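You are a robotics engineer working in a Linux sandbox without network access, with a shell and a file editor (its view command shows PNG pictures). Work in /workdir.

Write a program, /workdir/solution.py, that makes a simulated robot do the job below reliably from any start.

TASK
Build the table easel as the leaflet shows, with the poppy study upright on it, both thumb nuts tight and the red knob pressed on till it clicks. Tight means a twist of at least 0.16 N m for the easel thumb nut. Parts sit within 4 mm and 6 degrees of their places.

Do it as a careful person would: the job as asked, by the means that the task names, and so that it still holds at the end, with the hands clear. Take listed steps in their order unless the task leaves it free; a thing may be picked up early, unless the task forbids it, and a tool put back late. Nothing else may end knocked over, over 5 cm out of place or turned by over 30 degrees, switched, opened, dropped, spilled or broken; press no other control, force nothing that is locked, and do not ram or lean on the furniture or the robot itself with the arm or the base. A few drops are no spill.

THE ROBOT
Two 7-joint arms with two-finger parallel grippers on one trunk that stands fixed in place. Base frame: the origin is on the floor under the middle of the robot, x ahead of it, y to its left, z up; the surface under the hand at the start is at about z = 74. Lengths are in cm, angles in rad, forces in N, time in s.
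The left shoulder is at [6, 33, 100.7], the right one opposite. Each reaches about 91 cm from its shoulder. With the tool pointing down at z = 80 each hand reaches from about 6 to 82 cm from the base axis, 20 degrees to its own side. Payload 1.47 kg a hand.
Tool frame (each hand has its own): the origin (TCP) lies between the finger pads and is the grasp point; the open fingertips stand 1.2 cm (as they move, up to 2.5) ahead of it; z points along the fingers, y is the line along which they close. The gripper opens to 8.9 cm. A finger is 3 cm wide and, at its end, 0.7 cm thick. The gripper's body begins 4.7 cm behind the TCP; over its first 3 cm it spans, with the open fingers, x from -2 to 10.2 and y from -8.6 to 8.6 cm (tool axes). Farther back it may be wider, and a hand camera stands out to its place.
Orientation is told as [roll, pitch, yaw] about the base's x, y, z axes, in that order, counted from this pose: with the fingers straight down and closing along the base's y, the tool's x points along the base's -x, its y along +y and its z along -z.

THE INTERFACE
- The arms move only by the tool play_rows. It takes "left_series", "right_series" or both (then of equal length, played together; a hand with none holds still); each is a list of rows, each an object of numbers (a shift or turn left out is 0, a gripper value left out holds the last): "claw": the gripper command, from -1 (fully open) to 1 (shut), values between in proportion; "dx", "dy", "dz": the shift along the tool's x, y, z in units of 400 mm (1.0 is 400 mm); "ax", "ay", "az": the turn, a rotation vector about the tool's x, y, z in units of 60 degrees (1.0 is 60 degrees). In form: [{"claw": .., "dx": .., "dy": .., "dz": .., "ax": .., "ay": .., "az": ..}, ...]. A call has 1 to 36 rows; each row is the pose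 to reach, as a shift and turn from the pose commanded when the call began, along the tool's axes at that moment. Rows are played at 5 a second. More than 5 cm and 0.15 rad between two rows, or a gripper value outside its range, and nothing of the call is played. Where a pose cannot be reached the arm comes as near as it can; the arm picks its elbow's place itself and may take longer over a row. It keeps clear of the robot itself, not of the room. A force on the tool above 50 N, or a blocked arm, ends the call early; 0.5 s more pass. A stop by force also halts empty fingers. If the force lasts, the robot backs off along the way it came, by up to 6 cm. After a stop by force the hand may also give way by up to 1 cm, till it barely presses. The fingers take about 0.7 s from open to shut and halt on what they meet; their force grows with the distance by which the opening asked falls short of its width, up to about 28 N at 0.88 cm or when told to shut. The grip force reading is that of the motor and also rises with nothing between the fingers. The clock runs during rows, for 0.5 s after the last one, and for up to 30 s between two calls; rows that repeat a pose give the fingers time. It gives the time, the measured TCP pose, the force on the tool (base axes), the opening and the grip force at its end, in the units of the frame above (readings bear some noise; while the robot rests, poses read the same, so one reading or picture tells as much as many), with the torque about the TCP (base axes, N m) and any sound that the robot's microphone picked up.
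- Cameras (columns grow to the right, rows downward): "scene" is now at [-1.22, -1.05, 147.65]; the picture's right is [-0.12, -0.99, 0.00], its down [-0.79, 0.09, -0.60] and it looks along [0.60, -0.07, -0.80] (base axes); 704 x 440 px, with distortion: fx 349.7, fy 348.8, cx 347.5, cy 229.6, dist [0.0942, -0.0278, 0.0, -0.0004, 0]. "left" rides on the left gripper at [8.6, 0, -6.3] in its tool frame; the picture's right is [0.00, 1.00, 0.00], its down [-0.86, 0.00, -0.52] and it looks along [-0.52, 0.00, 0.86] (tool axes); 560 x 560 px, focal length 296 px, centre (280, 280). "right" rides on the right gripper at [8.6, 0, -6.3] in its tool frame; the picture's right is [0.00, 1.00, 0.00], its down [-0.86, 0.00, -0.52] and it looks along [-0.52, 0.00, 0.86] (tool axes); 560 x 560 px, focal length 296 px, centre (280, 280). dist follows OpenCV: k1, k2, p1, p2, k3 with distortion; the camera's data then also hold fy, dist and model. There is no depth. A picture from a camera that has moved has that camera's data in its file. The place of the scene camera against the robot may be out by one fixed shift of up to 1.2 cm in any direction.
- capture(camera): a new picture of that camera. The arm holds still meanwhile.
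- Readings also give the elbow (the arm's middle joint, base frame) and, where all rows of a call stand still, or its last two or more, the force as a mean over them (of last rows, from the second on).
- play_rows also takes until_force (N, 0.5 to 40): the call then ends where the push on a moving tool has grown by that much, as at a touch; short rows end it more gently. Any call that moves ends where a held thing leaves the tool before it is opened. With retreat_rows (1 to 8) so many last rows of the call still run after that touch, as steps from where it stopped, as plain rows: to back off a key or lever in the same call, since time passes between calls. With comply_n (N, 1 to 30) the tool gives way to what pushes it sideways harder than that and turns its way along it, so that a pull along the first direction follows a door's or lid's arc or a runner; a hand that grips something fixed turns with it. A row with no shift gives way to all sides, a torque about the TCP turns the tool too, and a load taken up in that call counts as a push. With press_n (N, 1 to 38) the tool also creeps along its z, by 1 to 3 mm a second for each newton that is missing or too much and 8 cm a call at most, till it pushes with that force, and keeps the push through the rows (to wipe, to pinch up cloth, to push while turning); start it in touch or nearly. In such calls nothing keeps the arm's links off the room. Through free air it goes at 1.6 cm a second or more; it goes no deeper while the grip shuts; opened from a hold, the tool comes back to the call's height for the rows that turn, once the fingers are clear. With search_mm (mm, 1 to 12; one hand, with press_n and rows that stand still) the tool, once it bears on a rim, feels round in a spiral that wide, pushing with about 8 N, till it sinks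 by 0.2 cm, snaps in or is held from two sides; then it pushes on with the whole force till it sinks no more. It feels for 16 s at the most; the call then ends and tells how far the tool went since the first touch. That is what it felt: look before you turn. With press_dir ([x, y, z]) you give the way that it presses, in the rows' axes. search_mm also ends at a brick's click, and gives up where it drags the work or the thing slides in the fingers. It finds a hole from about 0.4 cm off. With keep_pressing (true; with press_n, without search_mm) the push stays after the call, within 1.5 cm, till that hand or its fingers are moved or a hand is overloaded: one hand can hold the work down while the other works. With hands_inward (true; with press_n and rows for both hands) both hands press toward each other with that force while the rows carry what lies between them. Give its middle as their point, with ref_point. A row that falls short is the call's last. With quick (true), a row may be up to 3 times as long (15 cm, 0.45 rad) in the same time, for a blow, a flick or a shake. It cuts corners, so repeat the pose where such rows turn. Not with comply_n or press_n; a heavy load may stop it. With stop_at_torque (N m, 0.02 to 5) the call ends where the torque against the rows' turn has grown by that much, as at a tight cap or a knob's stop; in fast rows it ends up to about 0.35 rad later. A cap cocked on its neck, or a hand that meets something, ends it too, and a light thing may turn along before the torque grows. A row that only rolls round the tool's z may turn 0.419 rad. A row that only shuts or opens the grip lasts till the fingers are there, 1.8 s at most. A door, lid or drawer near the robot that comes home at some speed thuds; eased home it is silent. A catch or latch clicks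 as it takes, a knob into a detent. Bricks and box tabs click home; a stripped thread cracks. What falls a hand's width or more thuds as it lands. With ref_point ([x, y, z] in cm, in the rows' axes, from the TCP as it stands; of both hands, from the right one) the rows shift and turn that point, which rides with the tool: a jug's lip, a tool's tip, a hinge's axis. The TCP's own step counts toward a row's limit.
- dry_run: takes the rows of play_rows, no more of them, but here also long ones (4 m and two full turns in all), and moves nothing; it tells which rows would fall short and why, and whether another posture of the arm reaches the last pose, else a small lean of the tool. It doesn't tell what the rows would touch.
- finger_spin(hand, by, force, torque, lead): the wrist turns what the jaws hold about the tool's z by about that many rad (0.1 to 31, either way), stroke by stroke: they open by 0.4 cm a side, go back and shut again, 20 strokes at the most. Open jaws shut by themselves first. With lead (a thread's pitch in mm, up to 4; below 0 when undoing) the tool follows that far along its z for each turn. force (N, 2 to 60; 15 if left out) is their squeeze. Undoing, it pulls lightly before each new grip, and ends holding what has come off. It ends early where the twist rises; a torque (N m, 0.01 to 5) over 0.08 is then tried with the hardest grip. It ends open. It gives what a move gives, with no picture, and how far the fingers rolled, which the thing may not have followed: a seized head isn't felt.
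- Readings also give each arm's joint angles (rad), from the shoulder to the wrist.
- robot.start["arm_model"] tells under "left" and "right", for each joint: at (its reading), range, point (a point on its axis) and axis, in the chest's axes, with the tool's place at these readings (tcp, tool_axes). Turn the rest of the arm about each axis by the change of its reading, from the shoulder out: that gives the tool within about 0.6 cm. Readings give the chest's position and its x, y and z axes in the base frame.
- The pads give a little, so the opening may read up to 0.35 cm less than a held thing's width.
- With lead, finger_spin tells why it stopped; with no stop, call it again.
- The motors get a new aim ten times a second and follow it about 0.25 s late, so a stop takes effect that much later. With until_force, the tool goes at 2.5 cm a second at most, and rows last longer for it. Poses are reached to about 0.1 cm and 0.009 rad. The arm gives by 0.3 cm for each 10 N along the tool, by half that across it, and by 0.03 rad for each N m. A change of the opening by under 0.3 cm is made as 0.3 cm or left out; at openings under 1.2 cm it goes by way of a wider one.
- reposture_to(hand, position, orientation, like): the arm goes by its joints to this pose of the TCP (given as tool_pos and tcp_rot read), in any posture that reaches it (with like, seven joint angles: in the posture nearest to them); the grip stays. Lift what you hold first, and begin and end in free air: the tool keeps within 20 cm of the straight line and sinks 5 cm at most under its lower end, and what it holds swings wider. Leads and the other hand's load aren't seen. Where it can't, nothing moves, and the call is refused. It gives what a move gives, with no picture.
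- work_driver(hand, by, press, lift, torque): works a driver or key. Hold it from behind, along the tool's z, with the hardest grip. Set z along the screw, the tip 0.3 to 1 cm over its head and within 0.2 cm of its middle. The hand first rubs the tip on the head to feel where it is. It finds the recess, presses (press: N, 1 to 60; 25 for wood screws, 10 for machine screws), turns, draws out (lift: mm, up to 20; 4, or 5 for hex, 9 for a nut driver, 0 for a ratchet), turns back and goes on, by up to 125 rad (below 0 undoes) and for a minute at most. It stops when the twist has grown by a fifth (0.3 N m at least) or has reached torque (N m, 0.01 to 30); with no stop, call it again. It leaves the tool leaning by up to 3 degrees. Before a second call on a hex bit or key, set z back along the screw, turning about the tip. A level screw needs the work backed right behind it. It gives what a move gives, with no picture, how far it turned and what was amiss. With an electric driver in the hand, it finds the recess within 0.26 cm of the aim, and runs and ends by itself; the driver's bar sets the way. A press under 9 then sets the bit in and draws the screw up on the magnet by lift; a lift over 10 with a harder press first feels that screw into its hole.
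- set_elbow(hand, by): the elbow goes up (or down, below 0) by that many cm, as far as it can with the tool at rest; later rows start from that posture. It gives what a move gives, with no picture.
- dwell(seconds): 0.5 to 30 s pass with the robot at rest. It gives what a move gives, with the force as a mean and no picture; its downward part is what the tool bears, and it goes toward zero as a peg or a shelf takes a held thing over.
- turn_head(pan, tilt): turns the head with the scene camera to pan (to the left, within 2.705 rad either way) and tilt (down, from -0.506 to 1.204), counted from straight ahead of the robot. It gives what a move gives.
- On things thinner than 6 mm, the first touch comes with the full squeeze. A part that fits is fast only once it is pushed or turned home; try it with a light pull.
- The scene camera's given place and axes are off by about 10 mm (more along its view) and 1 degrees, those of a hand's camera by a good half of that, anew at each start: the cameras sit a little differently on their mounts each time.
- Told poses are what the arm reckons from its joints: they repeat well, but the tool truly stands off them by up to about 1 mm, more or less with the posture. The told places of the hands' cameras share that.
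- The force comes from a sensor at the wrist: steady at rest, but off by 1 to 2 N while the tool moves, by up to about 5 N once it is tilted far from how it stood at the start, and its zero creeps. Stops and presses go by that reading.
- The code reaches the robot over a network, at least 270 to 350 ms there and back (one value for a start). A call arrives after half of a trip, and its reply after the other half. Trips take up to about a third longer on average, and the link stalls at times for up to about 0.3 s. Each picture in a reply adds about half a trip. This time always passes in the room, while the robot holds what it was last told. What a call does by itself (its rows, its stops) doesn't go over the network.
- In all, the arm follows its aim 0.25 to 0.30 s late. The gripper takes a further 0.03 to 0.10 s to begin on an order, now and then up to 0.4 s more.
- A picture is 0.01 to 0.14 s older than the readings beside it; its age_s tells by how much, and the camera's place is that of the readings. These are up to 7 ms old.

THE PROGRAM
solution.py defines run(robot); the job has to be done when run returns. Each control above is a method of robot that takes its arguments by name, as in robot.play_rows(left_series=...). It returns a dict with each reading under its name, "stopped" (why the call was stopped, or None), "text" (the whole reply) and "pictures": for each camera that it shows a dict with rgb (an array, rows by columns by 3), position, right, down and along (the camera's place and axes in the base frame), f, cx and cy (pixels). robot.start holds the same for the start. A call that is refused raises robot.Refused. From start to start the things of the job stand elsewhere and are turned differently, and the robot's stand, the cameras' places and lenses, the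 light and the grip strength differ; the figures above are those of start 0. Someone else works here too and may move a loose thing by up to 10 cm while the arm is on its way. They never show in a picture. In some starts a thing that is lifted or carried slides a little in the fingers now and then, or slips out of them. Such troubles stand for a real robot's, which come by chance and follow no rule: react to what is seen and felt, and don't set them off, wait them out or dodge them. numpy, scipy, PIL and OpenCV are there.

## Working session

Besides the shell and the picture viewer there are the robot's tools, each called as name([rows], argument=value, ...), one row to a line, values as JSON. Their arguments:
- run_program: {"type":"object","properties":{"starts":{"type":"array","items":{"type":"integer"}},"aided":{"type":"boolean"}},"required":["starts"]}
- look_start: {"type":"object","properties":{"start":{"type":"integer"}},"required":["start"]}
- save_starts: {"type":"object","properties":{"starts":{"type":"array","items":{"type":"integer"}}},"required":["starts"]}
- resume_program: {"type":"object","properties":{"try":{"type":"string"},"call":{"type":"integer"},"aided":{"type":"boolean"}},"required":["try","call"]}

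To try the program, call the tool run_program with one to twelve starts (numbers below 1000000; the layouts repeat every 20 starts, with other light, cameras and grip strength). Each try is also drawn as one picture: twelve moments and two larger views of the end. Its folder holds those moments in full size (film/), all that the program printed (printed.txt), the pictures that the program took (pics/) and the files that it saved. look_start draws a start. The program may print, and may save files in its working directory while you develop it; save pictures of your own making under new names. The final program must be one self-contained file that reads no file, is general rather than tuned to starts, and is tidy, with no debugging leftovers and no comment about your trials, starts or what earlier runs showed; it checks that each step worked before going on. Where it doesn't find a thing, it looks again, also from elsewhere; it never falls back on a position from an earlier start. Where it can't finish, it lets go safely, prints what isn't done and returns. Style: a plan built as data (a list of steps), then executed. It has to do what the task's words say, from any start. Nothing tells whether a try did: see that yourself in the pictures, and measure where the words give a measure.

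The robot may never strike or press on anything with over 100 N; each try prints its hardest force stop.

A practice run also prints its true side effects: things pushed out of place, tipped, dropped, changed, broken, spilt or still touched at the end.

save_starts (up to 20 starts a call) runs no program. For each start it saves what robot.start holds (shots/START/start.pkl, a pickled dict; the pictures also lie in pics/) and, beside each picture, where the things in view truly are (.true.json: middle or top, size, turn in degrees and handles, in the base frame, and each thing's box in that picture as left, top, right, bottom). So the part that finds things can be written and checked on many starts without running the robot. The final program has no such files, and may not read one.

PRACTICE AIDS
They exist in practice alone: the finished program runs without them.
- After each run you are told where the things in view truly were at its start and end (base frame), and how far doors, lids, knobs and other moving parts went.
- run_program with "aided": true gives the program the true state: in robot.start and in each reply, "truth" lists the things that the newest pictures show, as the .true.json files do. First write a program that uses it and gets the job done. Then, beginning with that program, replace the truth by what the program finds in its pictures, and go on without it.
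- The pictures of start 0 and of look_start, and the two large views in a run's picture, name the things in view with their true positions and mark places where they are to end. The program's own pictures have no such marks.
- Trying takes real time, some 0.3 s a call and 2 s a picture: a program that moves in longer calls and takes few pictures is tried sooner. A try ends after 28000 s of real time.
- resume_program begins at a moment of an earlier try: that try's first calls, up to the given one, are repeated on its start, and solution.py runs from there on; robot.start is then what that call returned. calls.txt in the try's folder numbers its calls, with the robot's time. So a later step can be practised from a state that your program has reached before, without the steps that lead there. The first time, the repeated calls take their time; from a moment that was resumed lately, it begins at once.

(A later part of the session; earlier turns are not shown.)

```bash
cd /workdir; cat > e3.py <<'E'
from ed import *
between('i_handle.py','    def putting(','    def hand_over','''    def putting(self, thing, nows, laters, keep_out):
        """A stance, if there is one, for setting a thing down with one of the wishes in nows, such
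        that one of those in laters can take it up again. If none of nows can set it down the
        usual way up, it is laid on a side from which another grip can."""
        kind, turns, things = thing.kind, thing.kind.turns, self.scene.boxes([thing])
        size, rests = 24 if len(turns) < 8 else 4, kind.rests[:1]
        if not kind.suited(nows, rests[0]):
            laters = kind.suited(self.wishes(kind), rests[0])
            rests = [rest for rest in kind.rests if kind.suited(nows, rest) and kind.suited(laters, rest)]
        for rest in rests:
            spots = self.spots(thing, keep_out, rest)
            for first in range(0, min(len(spots), 16 * size), size):
                parts = np.array([T @ spin for T in spots[first:first + size] for spin in turns])
                puts, again = self.stances(nows, self.ABOVE @ parts, thing.LIFT, things), {}
                for s in self.stances(laters, parts, thing.LIFT, things)[::-1] if puts else []:
                    again[s.tag // len(turns)] = s.cost + laters[s.arm, s.grip]
                options = [(s.cost + nows[s.arm, s.grip] + again[s.tag // len(turns)], s)
                           for s in puts if s.tag // len(turns) in again]
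                if options:
                    return min(options, key=lambda option: option[0])[1]
        return None

''')
sub('f_parts.py','''    def stands_round(self, T):''','''    def suited(self, wishes, rest):
        """Those of the wishes (arm, grip) that come from above when it lies in that way."""
        return {(arm, grip): cost for (arm, grip), cost in wishes.items()
                if (rest @ np.array(self.turns) @ grip.T)[:, 2, 2].min() < -0.4}

    def stands_round(self, T):''')
sub('f_parts.py','''        if self.axis is not None:
            self.turns =''','''        if self.half.max() < 4:
            self.grips = [*self.grips, *(g for rest in self.rests[1:] for g in self.plain_grips(rest))]
        if self.axis is not None:
            self.turns =''')
sub('f_parts.py','''    def like(self, A, B, cm, rad):''','''    def plain_grips(self, rest):
        """Grips from straight above on the thing as it lies, to take it out of a tight place."""
        size = np.ptp(self.shape.body.at(rest).corners().reshape(-1, 3), axis=0)
        tips = [max(size[2] / 2 - 1.2, 0.15) * Z]
        return [Grip(inv(rest) @ grip.T, grip.width, grip.cost, grip.play)
                for side, width in ((X, size[1]), (Y, size[0]))
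                for grip in grips(tips, -Z, (side, -side), width, {0: SPARE + 2}, play=0.5)]

    def like(self, A, B, cm, rad):''')
sub('i_handle.py','''    def picks(self, thing, wishes):
        """Stances for taking a thing where it is; a grip that has failed on it costs more."""
        parts = [thing.T @ T for T in thing.kind.turns]
        found = self.stances(wishes, parts, thing.exit, self.scene.boxes([thing]))''','''    def picks(self, thing, wishes, gone=()):
        """Stances for taking a thing where it is, if some others were gone. A grip that has
        failed on it costs more."""
        parts = [thing.T @ T for T in thing.kind.turns]
        found = self.stances(wishes, parts, thing.exit, self.scene.boxes([thing, *gone]))''')
between('i_handle.py','    def shift_thing(','            nows = {wish','''    def shift_thing(self, thing, laters, keep_out=Boxes(), waiting=()):
        """Moves a loose thing to a place from which one of the wishes in laters can take it. Loose
        parts that hem it in go first, but not those that are themselves waiting for it."""
        waiting, wishes = [thing, *waiting], self.wishes(thing.kind)
        for _ in range(5):
            picks = {(s.arm, s.grip): s for s in self.picks(thing, wishes)[::-1]}
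            if not picks:
                hemmed = self.picks(thing, wishes, set(self.scene.movable()) - set(waiting))
                if not hemmed:
                    raise Trouble(f"no hand can get at the {thing.kind.name}")
                self.clear(hemmed[0].sweep().grown(1.2), waiting)
                continue
''')
between('i_handle.py','    def clear(self, boxes):',None,'''    def clear(self, boxes, waiting=()):
        """Moves the loose parts that lie within the boxes to places outside them."""
        for thing in self.scene.movable():
            if thing not in waiting and thing.shape.hull.at(thing.T).touch(boxes):
                LOG("clearing", thing.kind.name)
                self.shift_thing(thing, self.wishes(thing.kind, 0.5), boxes.grown(0.5), waiting)


''')
E
python3 e3.py; cat > fdrop.py <<'E'
"""fake planner: each kind is dropped in each way of lying, near its place or near its seat, just before its step"""
from fake import *
import copy
def trial(n,only,reps):
    r=Fake(load(n)); b=r.b=FB(r); b.robot=r; sc=b.scene; sc.measure=lambda views,things,*a,**k:[[] for t in things]; sc.confirms=lambda *a:True
    M,th,sc.bare,sc.top,sc.near_edge=pickle.load(open(f'v/scene{n}.pkl','rb'))
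    for t,(name,T) in zip(sc.things,th): t.set(T)
    rnd=np.random.default_rng(n); seen=set(); b.survey=lambda *a:[]; sc.review=lambda *a:None
    for step in PLAN:
        kind=KINDS[step.kind]
        if step.kind not in seen and step.kind not in('base','study') and (not only or step.kind in only):
            seen.add(step.kind)
            for k,rest in list(enumerate(kind.rests))*reps:
                saved=[(t.carrier,t.guess and copy.copy(t.guess),t.offset,t.seat,t.level,t.exit) for t in sc.things],dict(b.built),dict(r.state)
                th=[t for t in sc.loose() if t.kind is kind][0]; p=moved(th.T,kind.middle) if rnd.random()<.7 else sc.base.T[:3,3]; sig=3.
                while 1:
                    T=shift(*(p[:2]+rnd.normal(size=2)*sig),TABLE)@turn(Z,rnd.uniform(0,7))@rest; sig*=1.03
                    if not kind.shape.body.at(T).touch(sc.boxes([th]),0.02) and moved(T,kind.middle)[0]>sc.near_edge+1: break
                th.set(T,level=False); t0=time.time(); s0=r.t; ev=[]; at=th.T[:2,3].round(); r.hits=[]
                ho=b.hand_over; b.hand_over=lambda a:(ev.append('H'),ho(a))
                sd=b.set_down; b.set_down=lambda a,s:(ev.append(a.load.kind.name[:3]),sd(a,s))
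                try: b.do(step); res='ok'
                except Impasse as e: res=str(e)
                del b.hand_over,b.set_down
                print(n,step.kind,k,at,res,ev,r.hits or '','t',round(r.t-s0),'cpu',round(time.time()-t0),flush=True)
                for t,s in zip(sc.things,saved[0]): t.carrier,t.guess,t.offset,t.seat,t.level,t.exit=s
                b.built=saved[1]; r.state=saved[2]
                for a in b.arms: a.read(r.state); a.aim=a.tool; a.load=None; a.engaged=False
        b.do(step)
    b.stand_down()
VERB[0]=2*sys.argv.count('-v'); trial(int(sys.argv[1]),[a for a in sys.argv[2:] if a!='-v'],1)
E
time (printf "%s\n" 0 3 6 9 | xargs -P2 -I{} sh -c 'python3 fdrop.py {} > v/fd{}.txt 2>&1'); cat v/fd[0369].txt | grep -v " ok " | cut -c1-200; cat v/fd[0369].txt | grep -c " ok "; cat v/fd3.txt
```

```text
0 brace 2 [62.  8.] no hand can get at the brace []  t 0 cpu 0
0 pin 0 [71. -8.] no hand can get at the pin []  t 0 cpu 1
0 ledge 3 [ 65. -32.] no hand can get at the ledge []  t 0 cpu 0
0 clamp 1 [79. 16.] the clamp cannot be found ['H']  t 97 cpu 11
3 brace 1 [ 45. -23.] no hand can get at the brace []  t 0 cpu 0
3 pin 0 [ 40. -14.] no hand can get at the pin []  t 0 cpu 0
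3 ledge 1 [ 53. -22.] no hand can get at the ledge []  t 0 cpu 0
3 ledge 2 [79. 17.] no hand can get at the ledge []  t 0 cpu 0
3 rail 1 [ 39. -15.] no hand can get at the rail []  t 0 cpu 0
3 clamp 1 [72. 19.] the clamp cannot be found ['H']  t 96 cpu 11
3 knob 1 [ 53. -20.] no hand can get at the knob []  t 0 cpu 0
6 pin 0 [ 58. -16.] no hand can get at the pin []  t 0 cpu 1
6 clamp 2 [40. -9.] no hand can get at the clamp []  t 0 cpu 0
6 clamp 3 [57.  5.] no hand can get at the clamp []  t 0 cpu 0
9 clamp 1 [85. 20.] no hand can get at the clamp []  t 0 cpu 0
9 clamp 2 [92. 18.] no hand can get at the clamp []  t 0 cpu 0
9 clamp 5 [88. 20.] no hand can get at the clamp []  t 0 cpu 0
115
3 upright 0 [29. 25.] ok []  t 28 cpu 1
3 upright 1 [48. 21.] ok []  t 36 cpu 0
3 brace 0 [69.  3.] ok []  t 28 cpu 0
3 brace 1 [ 45. -23.] no hand can get at the brace []  t 0 cpu 0
3 brace 2 [66.  5.] ok ['bra']  t 65 cpu 1
3 brace 3 [63.  5.] ok ['bra']  t 70 cpu 1
3 pin 0 [ 40. -14.] no hand can get at the pin []  t 0 cpu 0
3 ledge 0 [37. -3.] ok []  t 37 cpu 1
3 ledge 1 [ 53. -22.] no hand can get at the ledge []  t 0 cpu 0
3 ledge 2 [79. 17.] no hand can get at the ledge []  t 0 cpu 0
3 ledge 3 [39. -5.] ok ['H', 'led']  t 78 cpu 1
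3 mast 0 [67.  0.] ok []  t 40 cpu 1
3 mast 1 [57.  5.] ok ['H', 'mas']  t 99 cpu 2
3 rail 0 [28. -1.] ok []  t 50 cpu 1
3 rail 1 [ 39. -15.] no hand can get at the rail []  t 0 cpu 0
3 washer 0 [ 43. -29.] ok []  t 38 cpu 1
3 nut 0 [ 41. -36.] ok []  t 187 cpu 1
3 nut 1 [ 37. -40.] ok ['nut']  t 214 cpu 1
3 nut 2 [ 43. -37.] ok ['nut']  t 215 cpu 1
3 clamp 0 [75. 21.] ok []  t 37 cpu 1
3 clamp 1 [72. 19.] the clamp cannot be found ['H']  t 96 cpu 11
3 clamp 2 [70. 17.] ok ['cla']  t 66 cpu 1
3 clamp 3 [70. 22.] ok ['cla']  t 63 cpu 1
3 clamp 4 [69. 20.] ok ['cla']  t 63 cpu 1
3 clamp 5 [75. 24.] ok ['cla', 'cla']  t 88 cpu 2
3 knob 0 [53.  5.] ok []  t 27 cpu 1
3 knob 1 [ 53. -20.] no hand can get at the knob []  t 0 cpu 0
3 pot 0 [ 67. -34.] ok []  t 32 cpu 1
3 pot 1 [ 69. -27.] ok ['pot']  t 65 cpu 1
3 pot 2 [ 66. -33.] ok ['H', 'pot']  t 82 cpu 2
3 beaker 0 [ 33. -44.] ok []  t 26 cpu 0
3 beaker 1 [ 38. -47.] ok []  t 42 cpu 1
3 beaker 2 [ 35. -42.] ok ['H', 'bea']  t 80 cpu 2
real	2m4.585s
user	3m52.177s
sys	0m1.292s
```

```bash
cd /workdir; python3 fdrop.py 3 clamp -v 2>&1 | grep -v "play_rows\|reposture_to" | grep -B12 -A8 "hand over" | cut -c1-200 | head -50
```

```text
    837 in hand [0.0, 0.0, 0.0, 0.0, 0.0, 0.0]
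    837 line up [[-0.0, 0.0, 3.7]] [0.0, 0.0, 0.0]
    840 pushed -0.45 of -0.45
    840 in hand [0.0, 0.0, 0.0, 0.0, 0.0, 0.0]
    840 line up [[-0.0, 0.0, 0.45]] [0.0, 0.0, 0.0]
    845 pushed 0.6 of 0.6
    845 left 1.9
3 clamp 0 [65. 20.] ok []  t 38 cpu 1
    848 relay clamp
    848 grasp clamp left 33 6.25 [71.61, 12.27, 76.53]
    854 off by (np.float64(0.0), np.float64(0.0))
    863 in hand [0.0, 0.0, 0.0, 0.0, 0.0, 0.0]
    863 hand over clamp
    870 grasp clamp right 6 0.76 [38.72, -0.53, 117.09]
    873 off by (np.float64(2.842170943040401e-14), np.float64(2.9999357025353e-16))
    889 in hand [0.0, 0.0, 0.0, 0.0, 0.0, 0.0]
    899 grasp clamp right 6 0.01 [45.6, 9.0, 76.66]
    901 off by (np.float64(0.0), np.float64(0.0))
    909 in hand [0.0, 0.0, 0.0, 0.0, 0.0, 0.0]
    909 seating right 0.54 (0, 0, 6.2)
    915 viewpoints 94 31 [1.65, 1.7, 1.78]
```

```bash
cd /workdir; python3 fdrop.py 3 -v 2>&1 | grep -v "play_rows\|reposture_to" | grep -B7 -A16 "hand over clamp" | cut -c1-200 | head -50
```

```text
    2030 pushed 0.6 of 0.6
    2030 left 1.9
3 clamp 0 [75. 21.] ok []  t 37 cpu 1
    2034 relay clamp
    2034 grasp clamp left 33 6.23 [72.3, 19.26, 76.53]
    2039 off by (np.float64(0.0), np.float64(0.0))
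    2048 in hand [0.0, 0.0, 0.0, 0.0, 0.0, 0.0]
    2048 hand over clamp
    2053 grasp clamp right 6 0.82 [39.8, 0.46, 114.31]
    2053 TROUBLE there is no clear way for the right arm
    2070 TROUBLE the clamp cannot be found
    2087 TROUBLE the clamp cannot be found
    2101 TROUBLE the clamp cannot be found
    2115 TROUBLE the clamp cannot be found
    2130 TROUBLE the clamp cannot be found
3 clamp 1 [72. 19.] the clamp cannot be found ['H']  t 96 cpu 12
    2130 relay clamp
    2130 grasp clamp left 20 7.28 [69.68, 14.54, 77.77]
    2138 off by (np.float64(0.0), np.float64(0.0))
    2147 in hand [0.0, 0.0, 0.0, 0.0, 0.0, 0.0]
    2153 in hand [0.0, 0.0, 0.0, 0.0, 0.0, 0.0]
    2163 grasp clamp left 6 0.21 [54.6, 30.0, 76.66]
    2169 off by (np.float64(0.0), np.float64(0.0))
    2177 in hand [0.0, 0.0, 0.0, 0.0, 0.0, 0.0]
```

```bash
cd /workdir; cat > e3.py <<'E'
from ed import *
sub('h_motion.py','''        if not arm.load and hand_boxes(WIDE_OPEN).at(goal).touch(self.obstacles(arm), 1.2):
''','''        fixed = self.obstacles(arm) + (other.boxes() if other.engaged else Boxes())
        if not arm.load and hand_boxes(WIDE_OPEN).at(goal).touch(fixed, 1.2):
''')
sub('i_handle.py','''            if not stance.sweep().touch(arm.linkage.links(q[k][None]), 2.5):
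''','''            links = arm.linkage.links(q[k][None]), taker.linkage.links(stance.q[None])
            if not (stance.sweep().touch(links[0], 2.5) or links[1].touch(holder.at(tools[k]), 2.5)):
''')
E
python3 e3.py; (python3 fdrop.py 3 2>&1 | grep "'H'") & (python3 fdrop.py 0 2>&1 | grep "'H'"); wait
cat > z5.py <<'E'
"""re-runs the in-hand measurements of a batch with the present code"""
from rp import *
import rp,re; rp.VERB[0]=0
names=[s.name for s in PLAN]
for run in sys.argv[1:]:
    r=Replay(run); prev='stock'; cur=None; rows=[]
    for l in open(r.d+'/dbg.txt'):
        w=l.split()
        if len(w)<3 or not w[0].isdigit(): continue
        if w[2]=='STATE': prev='_'.join(w[3:])
        if w[2:4]==['====','STEP']: cur=PLAN[names.index(' '.join(w[4:]))]
        if w[2]=='grasp': kind,side,gi=KINDS[w[3]],w[4],int(w[5]); first=True
        if w[2]=='measured': m=re.findall(r'\[(\w+) \[([\d ]+)\] ([\d.]+)\]',l)
        if w[2:4]==['in','hand'] and kind.name==cur.kind and gi<len(kind.grips) and kind.grips[gi].cost<SPARE:
            old=np.array([float(x) for x in re.findall(r'-?\d+\.\d*(?:e-?\d+)?',l[l.index('['):])]); n=int(w[0]); two=len(m)>1
            if two and not first: continue
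            b=r.state(prev); arm=b.arms[side=='right']; r.at(n); grip=kind.grips[gi]; th=[t for t in b.scene.loose() if t.kind is kind][0]
            th.set(inv(grip.T),arm,shift(0,0,finger_reach(grip.width)-.7)); arm.load=th
            views=[r.view(c) for c in ([n-1,n] if two else [n])]; r.at(n); arm.chain=views[0].chain[:2]
            seen=b.scene.measure(views,[th]+(b.hosts(cur.gates[0]) if two else []))
            new=to_twist(inv(th.guess.nominal)@th.guess.T); th.carrier=None; arm.load=None
            if two: first=False
            if two or abs(new-old).max()>.05: print(run[4:],n,kind.name,gi,'two' if two else '   ','old',old[[0,1,2,4]].round(2),m[0][2][:4],'new',new[[0,1,2,4]].round(2),round(support(seen[0]),2),m[0][1])
E
(python3 z5.py 019_start49 019_start45 019_start43 > v/a.txt) & (python3 z5.py 019_start46 019_start47 019_start51 > v/b.txt); wait; cat v/a.txt v/b.txt | grep -E "brace|nut|knob|pin|washer|clamp"
```

```text
3 ledge 3 [39. -5.] ok ['H', 'led']  t 78 cpu 2
3 mast 1 [57.  5.] ok ['H', 'mas']  t 99 cpu 2
3 clamp 1 [72. 19.] the clamp cannot be found ['H']  t 96 cpu 12
3 pot 2 [ 66. -33.] ok ['H', 'pot']  t 82 cpu 2
3 beaker 2 [ 35. -42.] ok ['H', 'bea']  t 80 cpu 3
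0 ledge 1 [ 51. -50.] ok ['H', 'led']  t 83 cpu 2
0 ledge 2 [ 45. -51.] ok ['H', 'H', 'led']  t 89 cpu 2
0 mast 1 [69. 31.] ok ['H', 'mas']  t 88 cpu 2
0 rail 1 [40.  5.] ok ['H', 'rai']  t 89 cpu 2
0 clamp 1 [79. 16.] the clamp cannot be found ['H']  t 97 cpu 12
0 clamp 4 [84. 28.] ok ['H', 'cla']  t 93 cpu 2
0 pot 2 [ 62. -53.] ok ['H', 'H', 'pot']  t 95 cpu 4
0 beaker 2 [56.  6.] ok ['H', 'bea']  t 85 cpu 2
start49 175 brace 0 two old [ 0.06 -0.01  0.2  -0.02] 0.76 new [ 0.08  0.02  0.26 -0.03] 0.78 48 81
start49 296 brace 0 two old [ 0.05 -0.   -0.1   0.  ] 0.83 new [ 0.04 -0.02 -0.04 -0.  ] 0.87 48 40
start49 327 pin 0 two old [ 0.02  0.01 -0.    0.01] 0.93 new [ 0.03 -0.02  0.02  0.01] 0.95 20 20
start49 356 pin 0 two old [-0.02 -0.04  0.02 -0.  ] 0.85 new [ 0.01  0.    0.03 -0.  ] 0.88 20 26
start45 106 brace 0 two old [ 0.06 -0.03 -0.15  0.  ] 0.86 new [ 0.04  0.02 -0.11 -0.  ] 0.88 47 64
start45 149 brace 0 two old [ 0.05  0.04 -0.12  0.  ] 0.88 new [-0.02  0.02 -0.12  0.  ] 0.9 49 46
start45 180 pin 0 two old [-0.04  0.01 -0.03 -0.  ] 0.96 new [-0.06  0.01 -0.04 -0.  ] 0.95 23 0
start45 206 pin 1 two old [-0.03  0.04 -0.08 -0.  ] 0.91 new [-0.02  0.04 -0.04 -0.  ] 0.89 22 32
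start45 402 washer 0 two old [ 0.02 -0.   -0.12 -0.  ] 0.95 new [-0.01  0.02 -0.07 -0.  ] 0.93 48 14
start45 427 washer 0 two old [ 0.02  0.04 -0.05 -0.01] 0.98 new [ 0.03  0.02  0.   -0.01] 0.96 48 8
start45 446 nut 0     old [ 0.02  0.   -0.11 -0.01] 0.78 new [-0.03  0.02 -0.05 -0.01] 0.93 56
start45 452 nut 0 two old [ 0.02  0.   -0.12 -0.01] 0.78 new [-0.03  0.02 -0.05 -0.01] 0.91 61 14
start45 471 nut 0     old [0.12 0.06 0.1  0.  ] 0.74 new [ 0.12 -0.    0.14  0.  ] 0.92 57
start45 477 nut 0 two old [0.07 0.07 0.16 0.  ] 0.63 new [0.05 0.   0.2  0.  ] 0.86 58 24
start45 524 clamp 6 two old [-0.4   0.04 -0.05  0.  ] 0.91 new [-0.38  0.01 -0.08  0.  ] 0.9 137 37
start45 543 knob 0     old [ 0.25  0.02 -0.23 -0.04] 0.77 new [ 0.02 -0.01 -0.02 -0.  ] 0.85 77
start45 555 knob 0 two old [ 0.05  0.04 -0.06 -0.  ] 0.68 new [ 0.03 -0.01 -0.02  0.  ] 0.83 83 10
start43 110 brace 0 two old [ 0.24  0.03  0.06 -0.01] 0.93 new [ 0.22  0.03  0.09 -0.01] 0.92 47 0
start43 149 brace 0 two old [ 0.12  0.02 -0.08  0.  ] 0.88 new [ 0.07  0.02 -0.07 -0.  ] 0.93 45 40
start43 175 pin 1 two old [-0.04  0.04 -0.01 -0.  ] 1.00 new [-0.02  0.02 -0.01 -0.  ] 1.0 16 0
start43 208 pin 1 two old [-0.04  0.04 -0.   -0.  ] 0.96 new [-0.04  0.03  0.06 -0.  ] 0.98 20 28
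start43 359 washer 0 two old [-0.02 -0.04 -0.01 -0.  ] 0.93 new [-0.01 -0.02  0.    0.  ] 0.94 53 5
start43 384 washer 0 two old [ 0.   -0.   -0.01 -0.  ] 1.00 new [ 0.05  0.01  0.03 -0.  ] 1.0 46 0
start43 402 nut 0     old [ 0.03 -0.03 -0.05 -0.01] 0.76 new [-0.05 -0.01 -0.02 -0.01] 0.92 61
start43 409 nut 0 two old [ 0.04 -0.03 -0.05 -0.  ] 0.75 new [-0.06 -0.01 -0.01 -0.  ] 0.91 61 10
start43 428 nut 0     old [ 0.02 -0.02 -0.07 -0.01] 0.74 new [-0.02 -0.01  0.02 -0.01] 0.93 59
start43 433 nut 0 two old [ 0.04 -0.01 -0.11 -0.02] 0.72 new [-0.06 -0.01  0.04 -0.01] 0.91 65 1
start46 169 brace 0 two old [ 0.12  0.02 -0.13  0.01] 0.92 new [ 0.07  0.04 -0.12  0.  ] 0.9 50 64
start46 209 brace 0 two old [ 0.04  0.05 -0.1   0.01] 0.93 new [ 0.02  0.02 -0.12  0.01] 0.93 50 53
start46 243 pin 0 two old [-0.06  0.02 -0.05 -0.  ] 0.94 new [-0.04  0.02 -0.04 -0.01] 0.88 28 2
start46 281 pin 0 two old [ 0.03 -0.    0.    0.01] 0.76 new [ 0.05 -0.01 -0.09  0.05] 0.89 26 34
start46 442 washer 0 two old [-0.02  0.04 -0.04 -0.  ] 0.98 new [-0.01  0.04  0.01 -0.  ] 0.98 43 7
start46 467 washer 0 two old [-0.17  0.05 -0.02 -0.  ] 0.98 new [-0.13  0.04 -0.   -0.  ] 0.98 44 9
start46 485 nut 0     old [ 0.04  0.02 -0.05 -0.01] 0.73 new [-0.01 -0.    0.02 -0.  ] 0.93 64
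start46 493 nut 0 two old [ 0.03  0.03 -0.04 -0.  ] 0.73 new [ 0.01  0.01  0.02 -0.  ] 0.8 62 26
start46 517 nut 0 two old [ 0.04 -0.01 -0.06 -0.01] 0.75 new [-0.02  0.01 -0.02 -0.01] 0.86 59 4
start46 569 clamp 12 two old [ 0.04  0.07 -0.06  0.01] 0.93 new [ 0.04  0.07 -0.04  0.01] 0.92 148 45
start46 591 knob 0     old [ 0.07  0.02 -0.04  0.01] 0.87 new [ 0.01  0.03 -0.    0.01] 0.89 71
start46 597 knob 0 two old [ 0.07  0.04 -0.02  0.  ] 0.72 new [ 0.04  0.04 -0.05  0.  ] 0.88 71 17
start47 138 brace 0 two old [-0.03 -0.06  0.03 -0.01] 0.98 new [-0.04 -0.06 -0.   -0.01] 0.98 48 0
start47 179 brace 0 two old [ 0.02 -0.04 -0.06  0.01] 0.88 new [-0.04 -0.05 -0.09  0.01] 0.88 52 67
start47 214 pin 0 two old [ 0.06  0.03 -0.04 -0.01] 0.89 new [ 0.06  0.03 -0.02 -0.01] 0.86 25 19
start47 240 pin 0 two old [-0.04  0.02  0.   -0.  ] 0.85 new [-0.01  0.03 -0.02 -0.  ] 0.93 25 24
start47 361 washer 0 two old [ 0.04  0.02 -0.05 -0.01] 1.00 new [ 0.    0.04 -0.03 -0.01] 0.98 55 0
start47 387 washer 0 two old [ 0.04  0.04 -0.05 -0.01] 0.95 new [ 0.02  0.03 -0.03 -0.  ] 0.97 54 12
start47 406 nut 0     old [ 0.04  0.   -0.06 -0.01] 0.73 new [ 0.01  0.03  0.02 -0.01] 0.92 59
start47 412 nut 0 two old [ 0.04  0.01 -0.06 -0.  ] 0.66 new [ 0.03  0.03  0.01 -0.  ] 0.87 65 15
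start47 434 nut 0     old [ 0.01  0.06 -0.07 -0.01] 0.74 new [-0.02  0.03  0.   -0.01] 0.93 64
start47 438 nut 0 two old [ 0.02  0.06 -0.08 -0.01] 0.73 new [-0.01  0.04 -0.01 -0.01] 0.9 64 22
start47 508 clamp 6 two old [-0.    0.05 -0.05  0.01] 0.90 new [-0.04  0.01 -0.04  0.01] 0.91 164 40
start47 528 knob 0     old [ 0.09  0.03 -0.13  0.  ] 0.65 new [-0.07  0.02 -0.06  0.01] 0.86 73
start47 532 knob 0 two old [ 0.04  0.02 -0.04 -0.  ] 0.68 new [-0.03  0.02 -0.09  0.  ] 0.86 80 10
start51 150 brace 0 two old [ 0.04  0.04 -0.18  0.01] 0.87 new [-0.    0.04 -0.12 -0.  ] 0.86 48 78
start51 183 brace 0 two old [-0.03  0.08 -0.15  0.  ] 0.84 new [-0.04  0.07 -0.13  0.  ] 0.88 46 66
start51 208 pin 1 two old [-0.06  0.06 -0.02 -0.  ] 0.82 new [-0.13  0.03  0.07 -0.01] 0.94 20 0
start51 240 pin 1 two old [-0.02  0.09 -0.01 -0.  ] 0.98 new [-0.01  0.08 -0.   -0.  ] 0.91 21 23
start51 364 washer 0 two old [-0.03  0.06 -0.01 -0.  ] 0.97 new [ 0.02  0.06 -0.01 -0.  ] 0.95 47 12
```

```bash
cd /workdir; ls; wc -l src/*.py; cat fk.sh; cat fdrop.py
```

```text
all.py
ba0.py
cal006.pkl
cal12L.npy
cal12left.npy
cal12right.npy
crop.py
d1.py
d2.py
d3.py
d4.py
d5.py
dev.py
devrun.py
e1.py
e2.py
e3.py
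ed.py
fake.py
fdrop.py
fk.sh
geo.py
ih.py
k1.py
kin0.py
lg.sh
lib0.py
logger.py
mk.py
montage.py
mx.py
p1.py
pics
q1.py
q2.py
rp.py
runs
sh.py
shots
solution.py
src
src_016
src_019
st.py
start0
t0.py
t1.py
t2.py
t3.py
t4.py
t5.py
t6.py
t7.py
t8.py
v
x1.py
x2.py
x3.py
x4.py
x5.py
x6.py
y1.py
y2.py
y3.py
y4.py
y5.py
y6.py
z1.py
z2.py
z3.py
z4.py
z5.py
zm.py
   186 src/a_math.py
   140 src/b_shapes.py
    30 src/c_hand.py
   278 src/d_vision.py
   228 src/e_arm.py
   296 src/f_parts.py
   390 src/g_scene.py
   263 src/h_motion.py
   313 src/i_handle.py
   588 src/j_build.py
  2712 total
#!/bin/bash
# fake-plan layouts on both cores
cd /workdir; printf "%s\n" "$@" | xargs -P2 -I{} sh -c 'python3 fake.py {} 2>&1 | tail -3 | cut -c1-300' | sort -n
"""fake planner: each kind is dropped in each way of lying, near its place or near its seat, just before its step"""
from fake import *
import copy
def trial(n,only,reps):
    r=Fake(load(n)); b=r.b=FB(r); b.robot=r; sc=b.scene; sc.measure=lambda views,things,*a,**k:[[] for t in things]; sc.confirms=lambda *a:True
    M,th,sc.bare,sc.top,sc.near_edge=pickle.load(open(f'v/scene{n}.pkl','rb'))
    for t,(name,T) in zip(sc.things,th): t.set(T)
    rnd=np.random.default_rng(n); seen=set(); b.survey=lambda *a:[]; sc.review=lambda *a:None
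    for step in PLAN:
        kind=KINDS[step.kind]
        if step.kind not in seen and step.kind not in('base','study') and (not only or step.kind in only):
            seen.add(step.kind)
            for k,rest in list(enumerate(kind.rests))*reps:
                saved=[(t.carrier,t.guess and copy.copy(t.guess),t.offset,t.seat,t.level,t.exit) for t in sc.things],dict(b.built),dict(r.state)
                th=[t for t in sc.loose() if t.kind is kind][0]; p=moved(th.T,kind.middle) if rnd.random()<.7 else sc.base.T[:3,3]; sig=3.
                while 1:
                    T=shift(*(p[:2]+rnd.normal(size=2)*sig),TABLE)@turn(Z,rnd.uniform(0,7))@rest; sig*=1.03
                    if not kind.shape.body.at(T).touch(sc.boxes([th]),0.02) and moved(T,kind.middle)[0]>sc.near_edge+1: break
                th.set(T,level=False); t0=time.time(); s0=r.t; ev=[]; at=th.T[:2,3].round(); r.hits=[]
                ho=b.hand_over; b.hand_over=lambda a:(ev.append('H'),ho(a))
                sd=b.set_down; b.set_down=lambda a,s:(ev.append(a.load.kind.name[:3]),sd(a,s))
                try: b.do(step); res='ok'
                except Impasse as e: res=str(e)
                del b.hand_over,b.set_down
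                print(n,step.kind,k,at,res,ev,r.hits or '','t',round(r.t-s0),'cpu',round(time.time()-t0),flush=True)
                for t,s in zip(sc.things,saved[0]): t.carrier,t.guess,t.offset,t.seat,t.level,t.exit=s
                b.built=saved[1]; r.state=saved[2]
                for a in b.arms: a.read(r.state); a.aim=a.tool; a.load=None; a.engaged=False
        b.do(step)
    b.stand_down()
VERB[0]=2*sys.argv.count('-v'); trial(int(sys.argv[1]),[a for a in sys.argv[2:] if a!='-v'],1)
```

```bash
cd /workdir; cat src/h_motion.py
```

```text
# ---------------------------------------------------------------------------- planning moves

@dataclass(eq=False)
class Stance:
    """How an arm meets a part: the tool's pose there, and its pose and posture on the approach."""
    arm: Arm
    grip: Grip
    T: np.ndarray
    hover: np.ndarray
    q: np.ndarray
    cost: float
    tag: int = 0

    def sweep(self):
        """The room that the arm takes from the approach to the part."""
        linkage, way = self.arm.linkage, self.hover[:3, 3] - self.T[:3, 3]
        q = np.vstack([self.q, linkage.follow(self.q[None], self.T[None])[0]])
        hand = hand_boxes(self.grip.width + 2 * self.grip.play)
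        return linkage.links(q) + hand.at(along(self.T, way, np.linspace(0, 1, 4)))


def seconds(q, other):
    """About how long an arm takes between two postures."""
    return abs(q - other).max(-1) / 0.75


class Mover:
    """Plans and makes the arms' moves through free air."""

    def __init__(self, robot, scene):
        self.scene = scene
        self.arms = [Arm(robot, "left"), Arm(robot, "right")]
        self.trunk = Boxes.of(((-12, -50, 60), (15, 50, 76)), ((-10, -9, 60), (6, 9, 160)), *(
            arm.linkage.shoulder + [(-8, -8, -27), (8, 8, 8)] for arm in self.arms))
        self.random = np.random.default_rng(1)

    def other(self, arm):
        return self.arms[arm is self.arms[0]]

    def obstacles(self, arm):
        return self.scene.room() + self.scene.boxes([arm.load])

    def postures(self, arm, tools, obstacles, way=None):
        """The easiest clear posture for each tool pose, and its cost: infinite if there is none.
        With a way, the posture is that for the pose shifted by it, and must lead back."""
        best, costs = np.zeros((len(tools), 7)), np.full(len(tools), np.inf)
        if not len(tools):
            return best, costs
        linkage = arm.linkage
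        index, q = linkage.solve(tools)
        cost = np.zeros(len(index))
        for share in (0, 0.5, 1) if len(index) and way is not None else [0] * bool(len(index)):
            if share:
                q, reached = linkage.follow(q, along(tools[index], way, [share])[:, 0], 5)
                cost[~reached] = np.inf
            room = linkage.gaps(q, obstacles)
            cost += np.where(room > 1, 0.05 * (3 - room), np.inf)
            cost += linkage.strain(q)[0] / (1 if way is None else 3)
        cost += 0.08 * seconds(q, arm.joints)
        for k in np.argsort(-cost):
            best[index[k]], costs[index[k]] = q[k], cost[k]
        return best, costs

    def stances(self, wishes, parts, way, things):
        """Stances for the wishes (arm, grip) on a part at any of its poses, coming from way and
        clear of the things' boxes. Each is tagged with the index of its pose."""
        room = self.scene.room() + self.trunk
        shares = np.linspace(0, 1, int(np.linalg.norm(way) / 2.5) + 2)
        clear = {}
        for grip in {grip: None for _, grip in wishes}:
            hand = hand_boxes(grip.width + 2 * grip.play) + hand_boxes(grip.width)[:4]
            tools = np.reshape(parts, (-1, 4, 4)) @ grip.T
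            tags = np.flatnonzero((tools[:, 2, 2] < 0.05) & (hand.gaps(tools, room, 0.2) > 0.05))
            gaps = hand.gaps(along(tools[tags], way, shares), things, 1.3).reshape(-1, len(shares))
            clear[grip] = [(tag, tools[tag], grip.cost + 1.5 * max(0.7 - gap.min(), 0))
                           for tag, gap in zip(tags, gaps) if gap.min() > 0.08 and gap[-1] > 0.6]
        found = []
        for arm in self.arms:
            options = [(grip, *entry) for who, grip in wishes if who is arm for entry in clear[grip]]
            q, costs = self.postures(arm, np.array([o[2] for o in options]),
                                     self.scene.room() + things, way)
            found += [Stance(arm, grip, T, pose(way) @ T, q[k], cost + costs[k], tag)
                      for k, (grip, tag, T, cost) in enumerate(options) if costs[k] < np.inf]
        return sorted(found, key=lambda stance: stance.cost)

    def gaps(self, arm, q, obstacles):
        """Tool poses for the postures, and the least gap between arm and obstacles in each."""
        tools = arm.linkage.forward(q)[0]
        return tools, np.minimum(arm.hand().gaps(tools, obstacles + self.trunk, 3.5),
                                 arm.linkage.gaps(q, obstacles, 3.5))

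    def passable(self, arm, a, b, obstacles):
        """Whether the joints can go straight from one posture to another. The gap to the
        obstacles may be small near the ends and must be wide between them."""
        tools, gaps = self.gaps(arm, np.linspace(a, b, int(abs(b - a).max() / 0.05) + 3), obstacles)
        gone = np.r_[0, np.cumsum(np.linalg.norm(np.diff(tools[:, :3, 3], axis=0), axis=1))]
        needed = np.minimum(gaps[0] + 0.15 * gone, gaps[-1] + 0.15 * (gone[-1] - gone))
        return (gaps > np.minimum(needed - np.clip(needed / 2, 0.05, 0.4), 3.2)).all()

    def raised(self, arm, q):
        """The posture, and the same with the hand higher up or drawn in."""
        T = arm.linkage.forward(q[None])[0][0]
        inward = unit((arm.linkage.shoulder - T[:3, 3]) * (1, 1, 0))
        ways = [7 * Z, 15 * Z + 4 * inward, 24 * Z + 12 * inward, 4 * Z - 12 * T[:3, 2],
                8 * Z + 12 * inward, -5 * T[:3, 2], 10 * Z + 8 * X]
        goals = np.array([pose(way) @ T for way in ways])
        others, reached = arm.linkage.follow(np.tile(q, (len(goals), 1)), goals, 10)
        return np.vstack([q, others[reached]])

    def exposure(self, arm, q):
        """For each posture, how near the load is to being carried off the table top: 0 to 1."""
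        kind = arm.load.kind
        x, _, z, _ = (arm.linkage.forward(q)[0] @ arm.load.local @ np.r_[kind.middle, 1]).T
        margin = x - self.scene.near_edge - 0.4 * kind.half.max() - 0.25 * (z - TABLE)
        return 1 / (1 + np.exp(margin / 2.5))

    def route(self, arm, q, obstacles):
        """The quickest clear list of postures that leads to q, or None. Loads stay over the
        table where they can."""
        linkage, random, n = arm.linkage, self.random, 90
        starts, ends = self.raised(arm, arm.joints), self.raised(arm, q)
        share = np.clip(random.uniform(-0.2, 1.2, (n, 1)) + random.normal(0, 0.3, (n, 7)), 0, 1)
        mixed = (1 - share) * random.choice(starts, n) + share * random.choice(ends, n)
        mixed[:, 1] -= random.uniform(0, 0.7, n)
        mixed[:, 0] += random.normal(0, 0.2, n)
        nodes = np.vstack([starts[1:], ends[1:], np.clip(mixed, linkage.low, linkage.high)])
        nodes = np.vstack([arm.joints, q, nodes[self.gaps(arm, nodes, obstacles)[1] > 2.5]])
        costs = 1.2 + seconds(nodes[:, None], nodes) + 0.05 * abs(nodes[:, None] - nodes).sum(2)
        if arm.load:
            middles = (nodes[:, None] + nodes).reshape(-1, 7) / 2
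            risk = self.exposure(arm, middles).reshape(costs.shape)
            costs *= 1 + 2 * risk + risk.diagonal() + risk.diagonal()[:, None]
        passable = functools.cache(lambda a, b: self.passable(arm, nodes[a], nodes[b], obstacles))
        for _ in range(400):
            lengths, onward = dijkstra(costs, indices=1, return_predecessors=True)
            if lengths[0] == np.inf:
                break
            route = [0]
            while route[-1] != 1:
                route.append(onward[route[-1]])
            closed = next((leg for leg in zip(route, route[1:]) if not passable(*leg)), None)
            if closed is None:
                return nodes[route[1:]]
            costs[closed] = costs[closed[::-1]] = np.inf
        return None

    def go(self, arm, goal, q):
        """Swings the arm to a pose and posture; tells whether there was a clear way."""
        route = self.route(arm, q, self.obstacles(arm) + self.other(arm).boxes())
        for stop in [] if route is None else route:
            arm.swing(stop, goal if np.array_equal(stop, q) else None)
        return route is not None

    def travel(self, arm, goal, q, needed=Boxes(), opening=WIDE_OPEN):
        """Takes the tool to the goal in posture q. The other arm makes way unless it is engaged;
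        needed is further room that it must not take up. An empty hand travels wide open, or with
        the given opening where it would not fit otherwise."""
        other = self.other(arm)
        self.withdraw(arm)
        fixed = self.obstacles(arm) + (other.boxes() if other.engaged else Boxes())
        if not arm.load and hand_boxes(WIDE_OPEN).at(goal).touch(fixed, 1.2):
            arm.set_fingers(min(opening, arm.opening))
        else:
            self.spread(arm)
        there = arm.linkage.links(q[None]) + arm.hand().at(goal)
        crowded = (there + needed).touch(other.boxes(), 2.5) and not other.engaged
        if crowded or not self.go(arm, goal, q):
            if not other.engaged:
                self.retire(other, there + needed)
            if there.touch(other.boxes()) or not self.go(arm, goal, q):
                raise NoWay(f"there is no clear way for the {arm.side} arm")
        self.spread(arm)

    def attempt_travel(self, arm, goal, q):
        """Travels if there is a way, and tells whether there was."""
        try:
            self.travel(arm, goal, q)
            return True
        except NoWay as trouble:
            LOG("no way:", trouble)
            return False

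    def spread(self, arm):
        """Opens an empty hand wide, out of its camera's way, where there is room."""
        obstacles = self.obstacles(arm) + self.other(arm).boxes()
        if not arm.load and not hand_boxes(WIDE_OPEN).at(arm.tool).touch(obstacles, 0.8):
            arm.set_fingers(WIDE_OPEN)

    def retire(self, arm, taken=Boxes(), first_try=True):
        """Takes an arm to its own side, out of the taken room; the other goes first if it bars
        the way."""
        self.withdraw(arm)
        obstacles = self.obstacles(arm) + self.other(arm).boxes() + taken.grown(1.5)
        for x, y, z in ((32, 44, 108), (27, 58, 112), (15, 66, 116)):
            spot = pose((x, np.sign(arm.linkage.shoulder[1]) * y, z), DOWN)
            if gap(spot, arm.tool)[0] < 3 and not arm.boxes().touch(taken, 2.5):
                return
            tools = np.array([spot @ turn(Z, k * PI / 6) for k in range(12)])
            q, costs = self.postures(arm, tools, obstacles)
            costs[arm.hand().gaps(tools, obstacles) < 1] = np.inf
            best = np.argmin(costs + 0.3 * seconds(q, arm.joints))
            if costs[best] < np.inf and self.go(arm, tools[best], q[best]):
                return
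        if not first_try or self.other(arm).engaged:
            raise NoWay(f"the {arm.side} arm cannot make way")
        self.retire(self.other(arm), first_try=False)
        self.withdraw(arm, 2.5)
        self.retire(arm, taken, False)

    def withdraw(self, arm, wanted=0.5):
        """Backs the hand out in a straight line, if it stands close to anything."""
        obstacles = self.obstacles(arm) + self.other(arm).boxes()
        now = arm.hand().at(arm.tool).clearance(obstacles).min()
        if now >= wanted:
            return
        back, inward = -arm.tool[:3, 2], unit((arm.linkage.shoulder - arm.tool[:3, 3]) * (1, 1, 0))
        lengths, options = np.arange(1.0, 21.0), []
        for rank, way in enumerate(unit([back, Z, back + Z, back + 0.5 * inward, Z + inward, inward])):
            tools = along(arm.tool, way, lengths)
            q, reached = arm.linkage.follow(np.tile(arm.joints, (len(tools), 1)), tools, 8)
            gaps, links = arm.hand().gaps(tools, obstacles), arm.linkage.gaps(q, obstacles)
            worst = np.minimum.accumulate(np.where(reached, np.minimum(gaps, links), -9))
            merit = np.minimum(gaps, 2.2) + 8 * np.minimum(worst - min(now, 0.25), 0)
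            options += zip(merit - 0.03 * lengths - 0.1 * rank, tools)
        arm.move(max(options, key=lambda option: option[0])[1], step=2.5)

    def crossed(self, arm, q, taken):
        """For each posture, whether the taken room lies between it and the arm's own side."""
        outward = -np.sign(arm.linkage.shoulder[1] * arm.linkage.axes[0, 2])
        swung = (q[:, None] - np.outer([0.15, 0.3, 0.5], [outward, 0.3, 0, 0, 0, 0, 0])).reshape(-1, 7)
        return self.gaps(arm, swung, taken)[1].reshape(-1, 3).min(1) < 2.5

    def viewpoint(self, arm, point, taken, flaw, reach=(15, 25), heights=(0.25, 1.15)):
        """A tool pose and posture from which the arm's camera sees a point, with the arm clear of
        the taken room. flaw(tool) rates what the picture would lack."""
        n, random = 800, self.random
        bearing, height = random.uniform(-PI, PI, n), random.uniform(*heights, n)
        out = np.column_stack([np.cos(bearing) * np.cos(height), np.sin(bearing) * np.cos(height),
                               np.sin(height)])
        sight = unit(random.normal(size=(n, 3)) * 0.12 - out)
        right = unit(np.cross(random.normal(size=(n, 3)) * 0.8 - Z, sight))
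        cameras = np.tile(SAME, (n, 1, 1))
        cameras[:, :3] = np.stack([right, np.cross(sight, right), sight,
                                   point + out * random.uniform(*reach, (n, 1))], 2)
        tools = np.vstack([[arm.tool], cameras @ inv(CAMERA)])
        obstacles = self.obstacles(arm) + taken
        clear = (arm.hand().gaps(tools, obstacles + self.trunk, 2.5) > 2.2) & (tools[:, 2, 2] < 0.1)
        here = clear[0] and not arm.linkage.links(arm.joints[None]).touch(obstacles, 1.5)
        tools = tools[1:][clear[1:]][:250]
        q, costs = self.postures(arm, tools, obstacles + taken.grown(1.5))
        costs += 0.3 + 0.05 * seconds(q, arm.joints) + 3 * self.crossed(arm, q, taken)
        options = [(costs[k] + flaw(tools[k]), tools[k], q[k])
                   for k in np.argsort(costs)[:30] if costs[k] < np.inf]
        options += [(flaw(arm.tool), arm.tool, None)] * bool(here)
        LOG("viewpoints", len(tools), len(options), np.sort([o[0] for o in options])[:3])
        return [option[1:] for option in sorted(options, key=lambda option: option[0])]

    def take_viewpoint(self, arm, *arguments, **options):
        """Goes to the best viewpoint that there is a way to; tells whether there was any."""
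        return any(q is None or self.attempt_travel(arm, tool, q)
                   for tool, q in self.viewpoint(arm, *arguments, **options)[:6])
```

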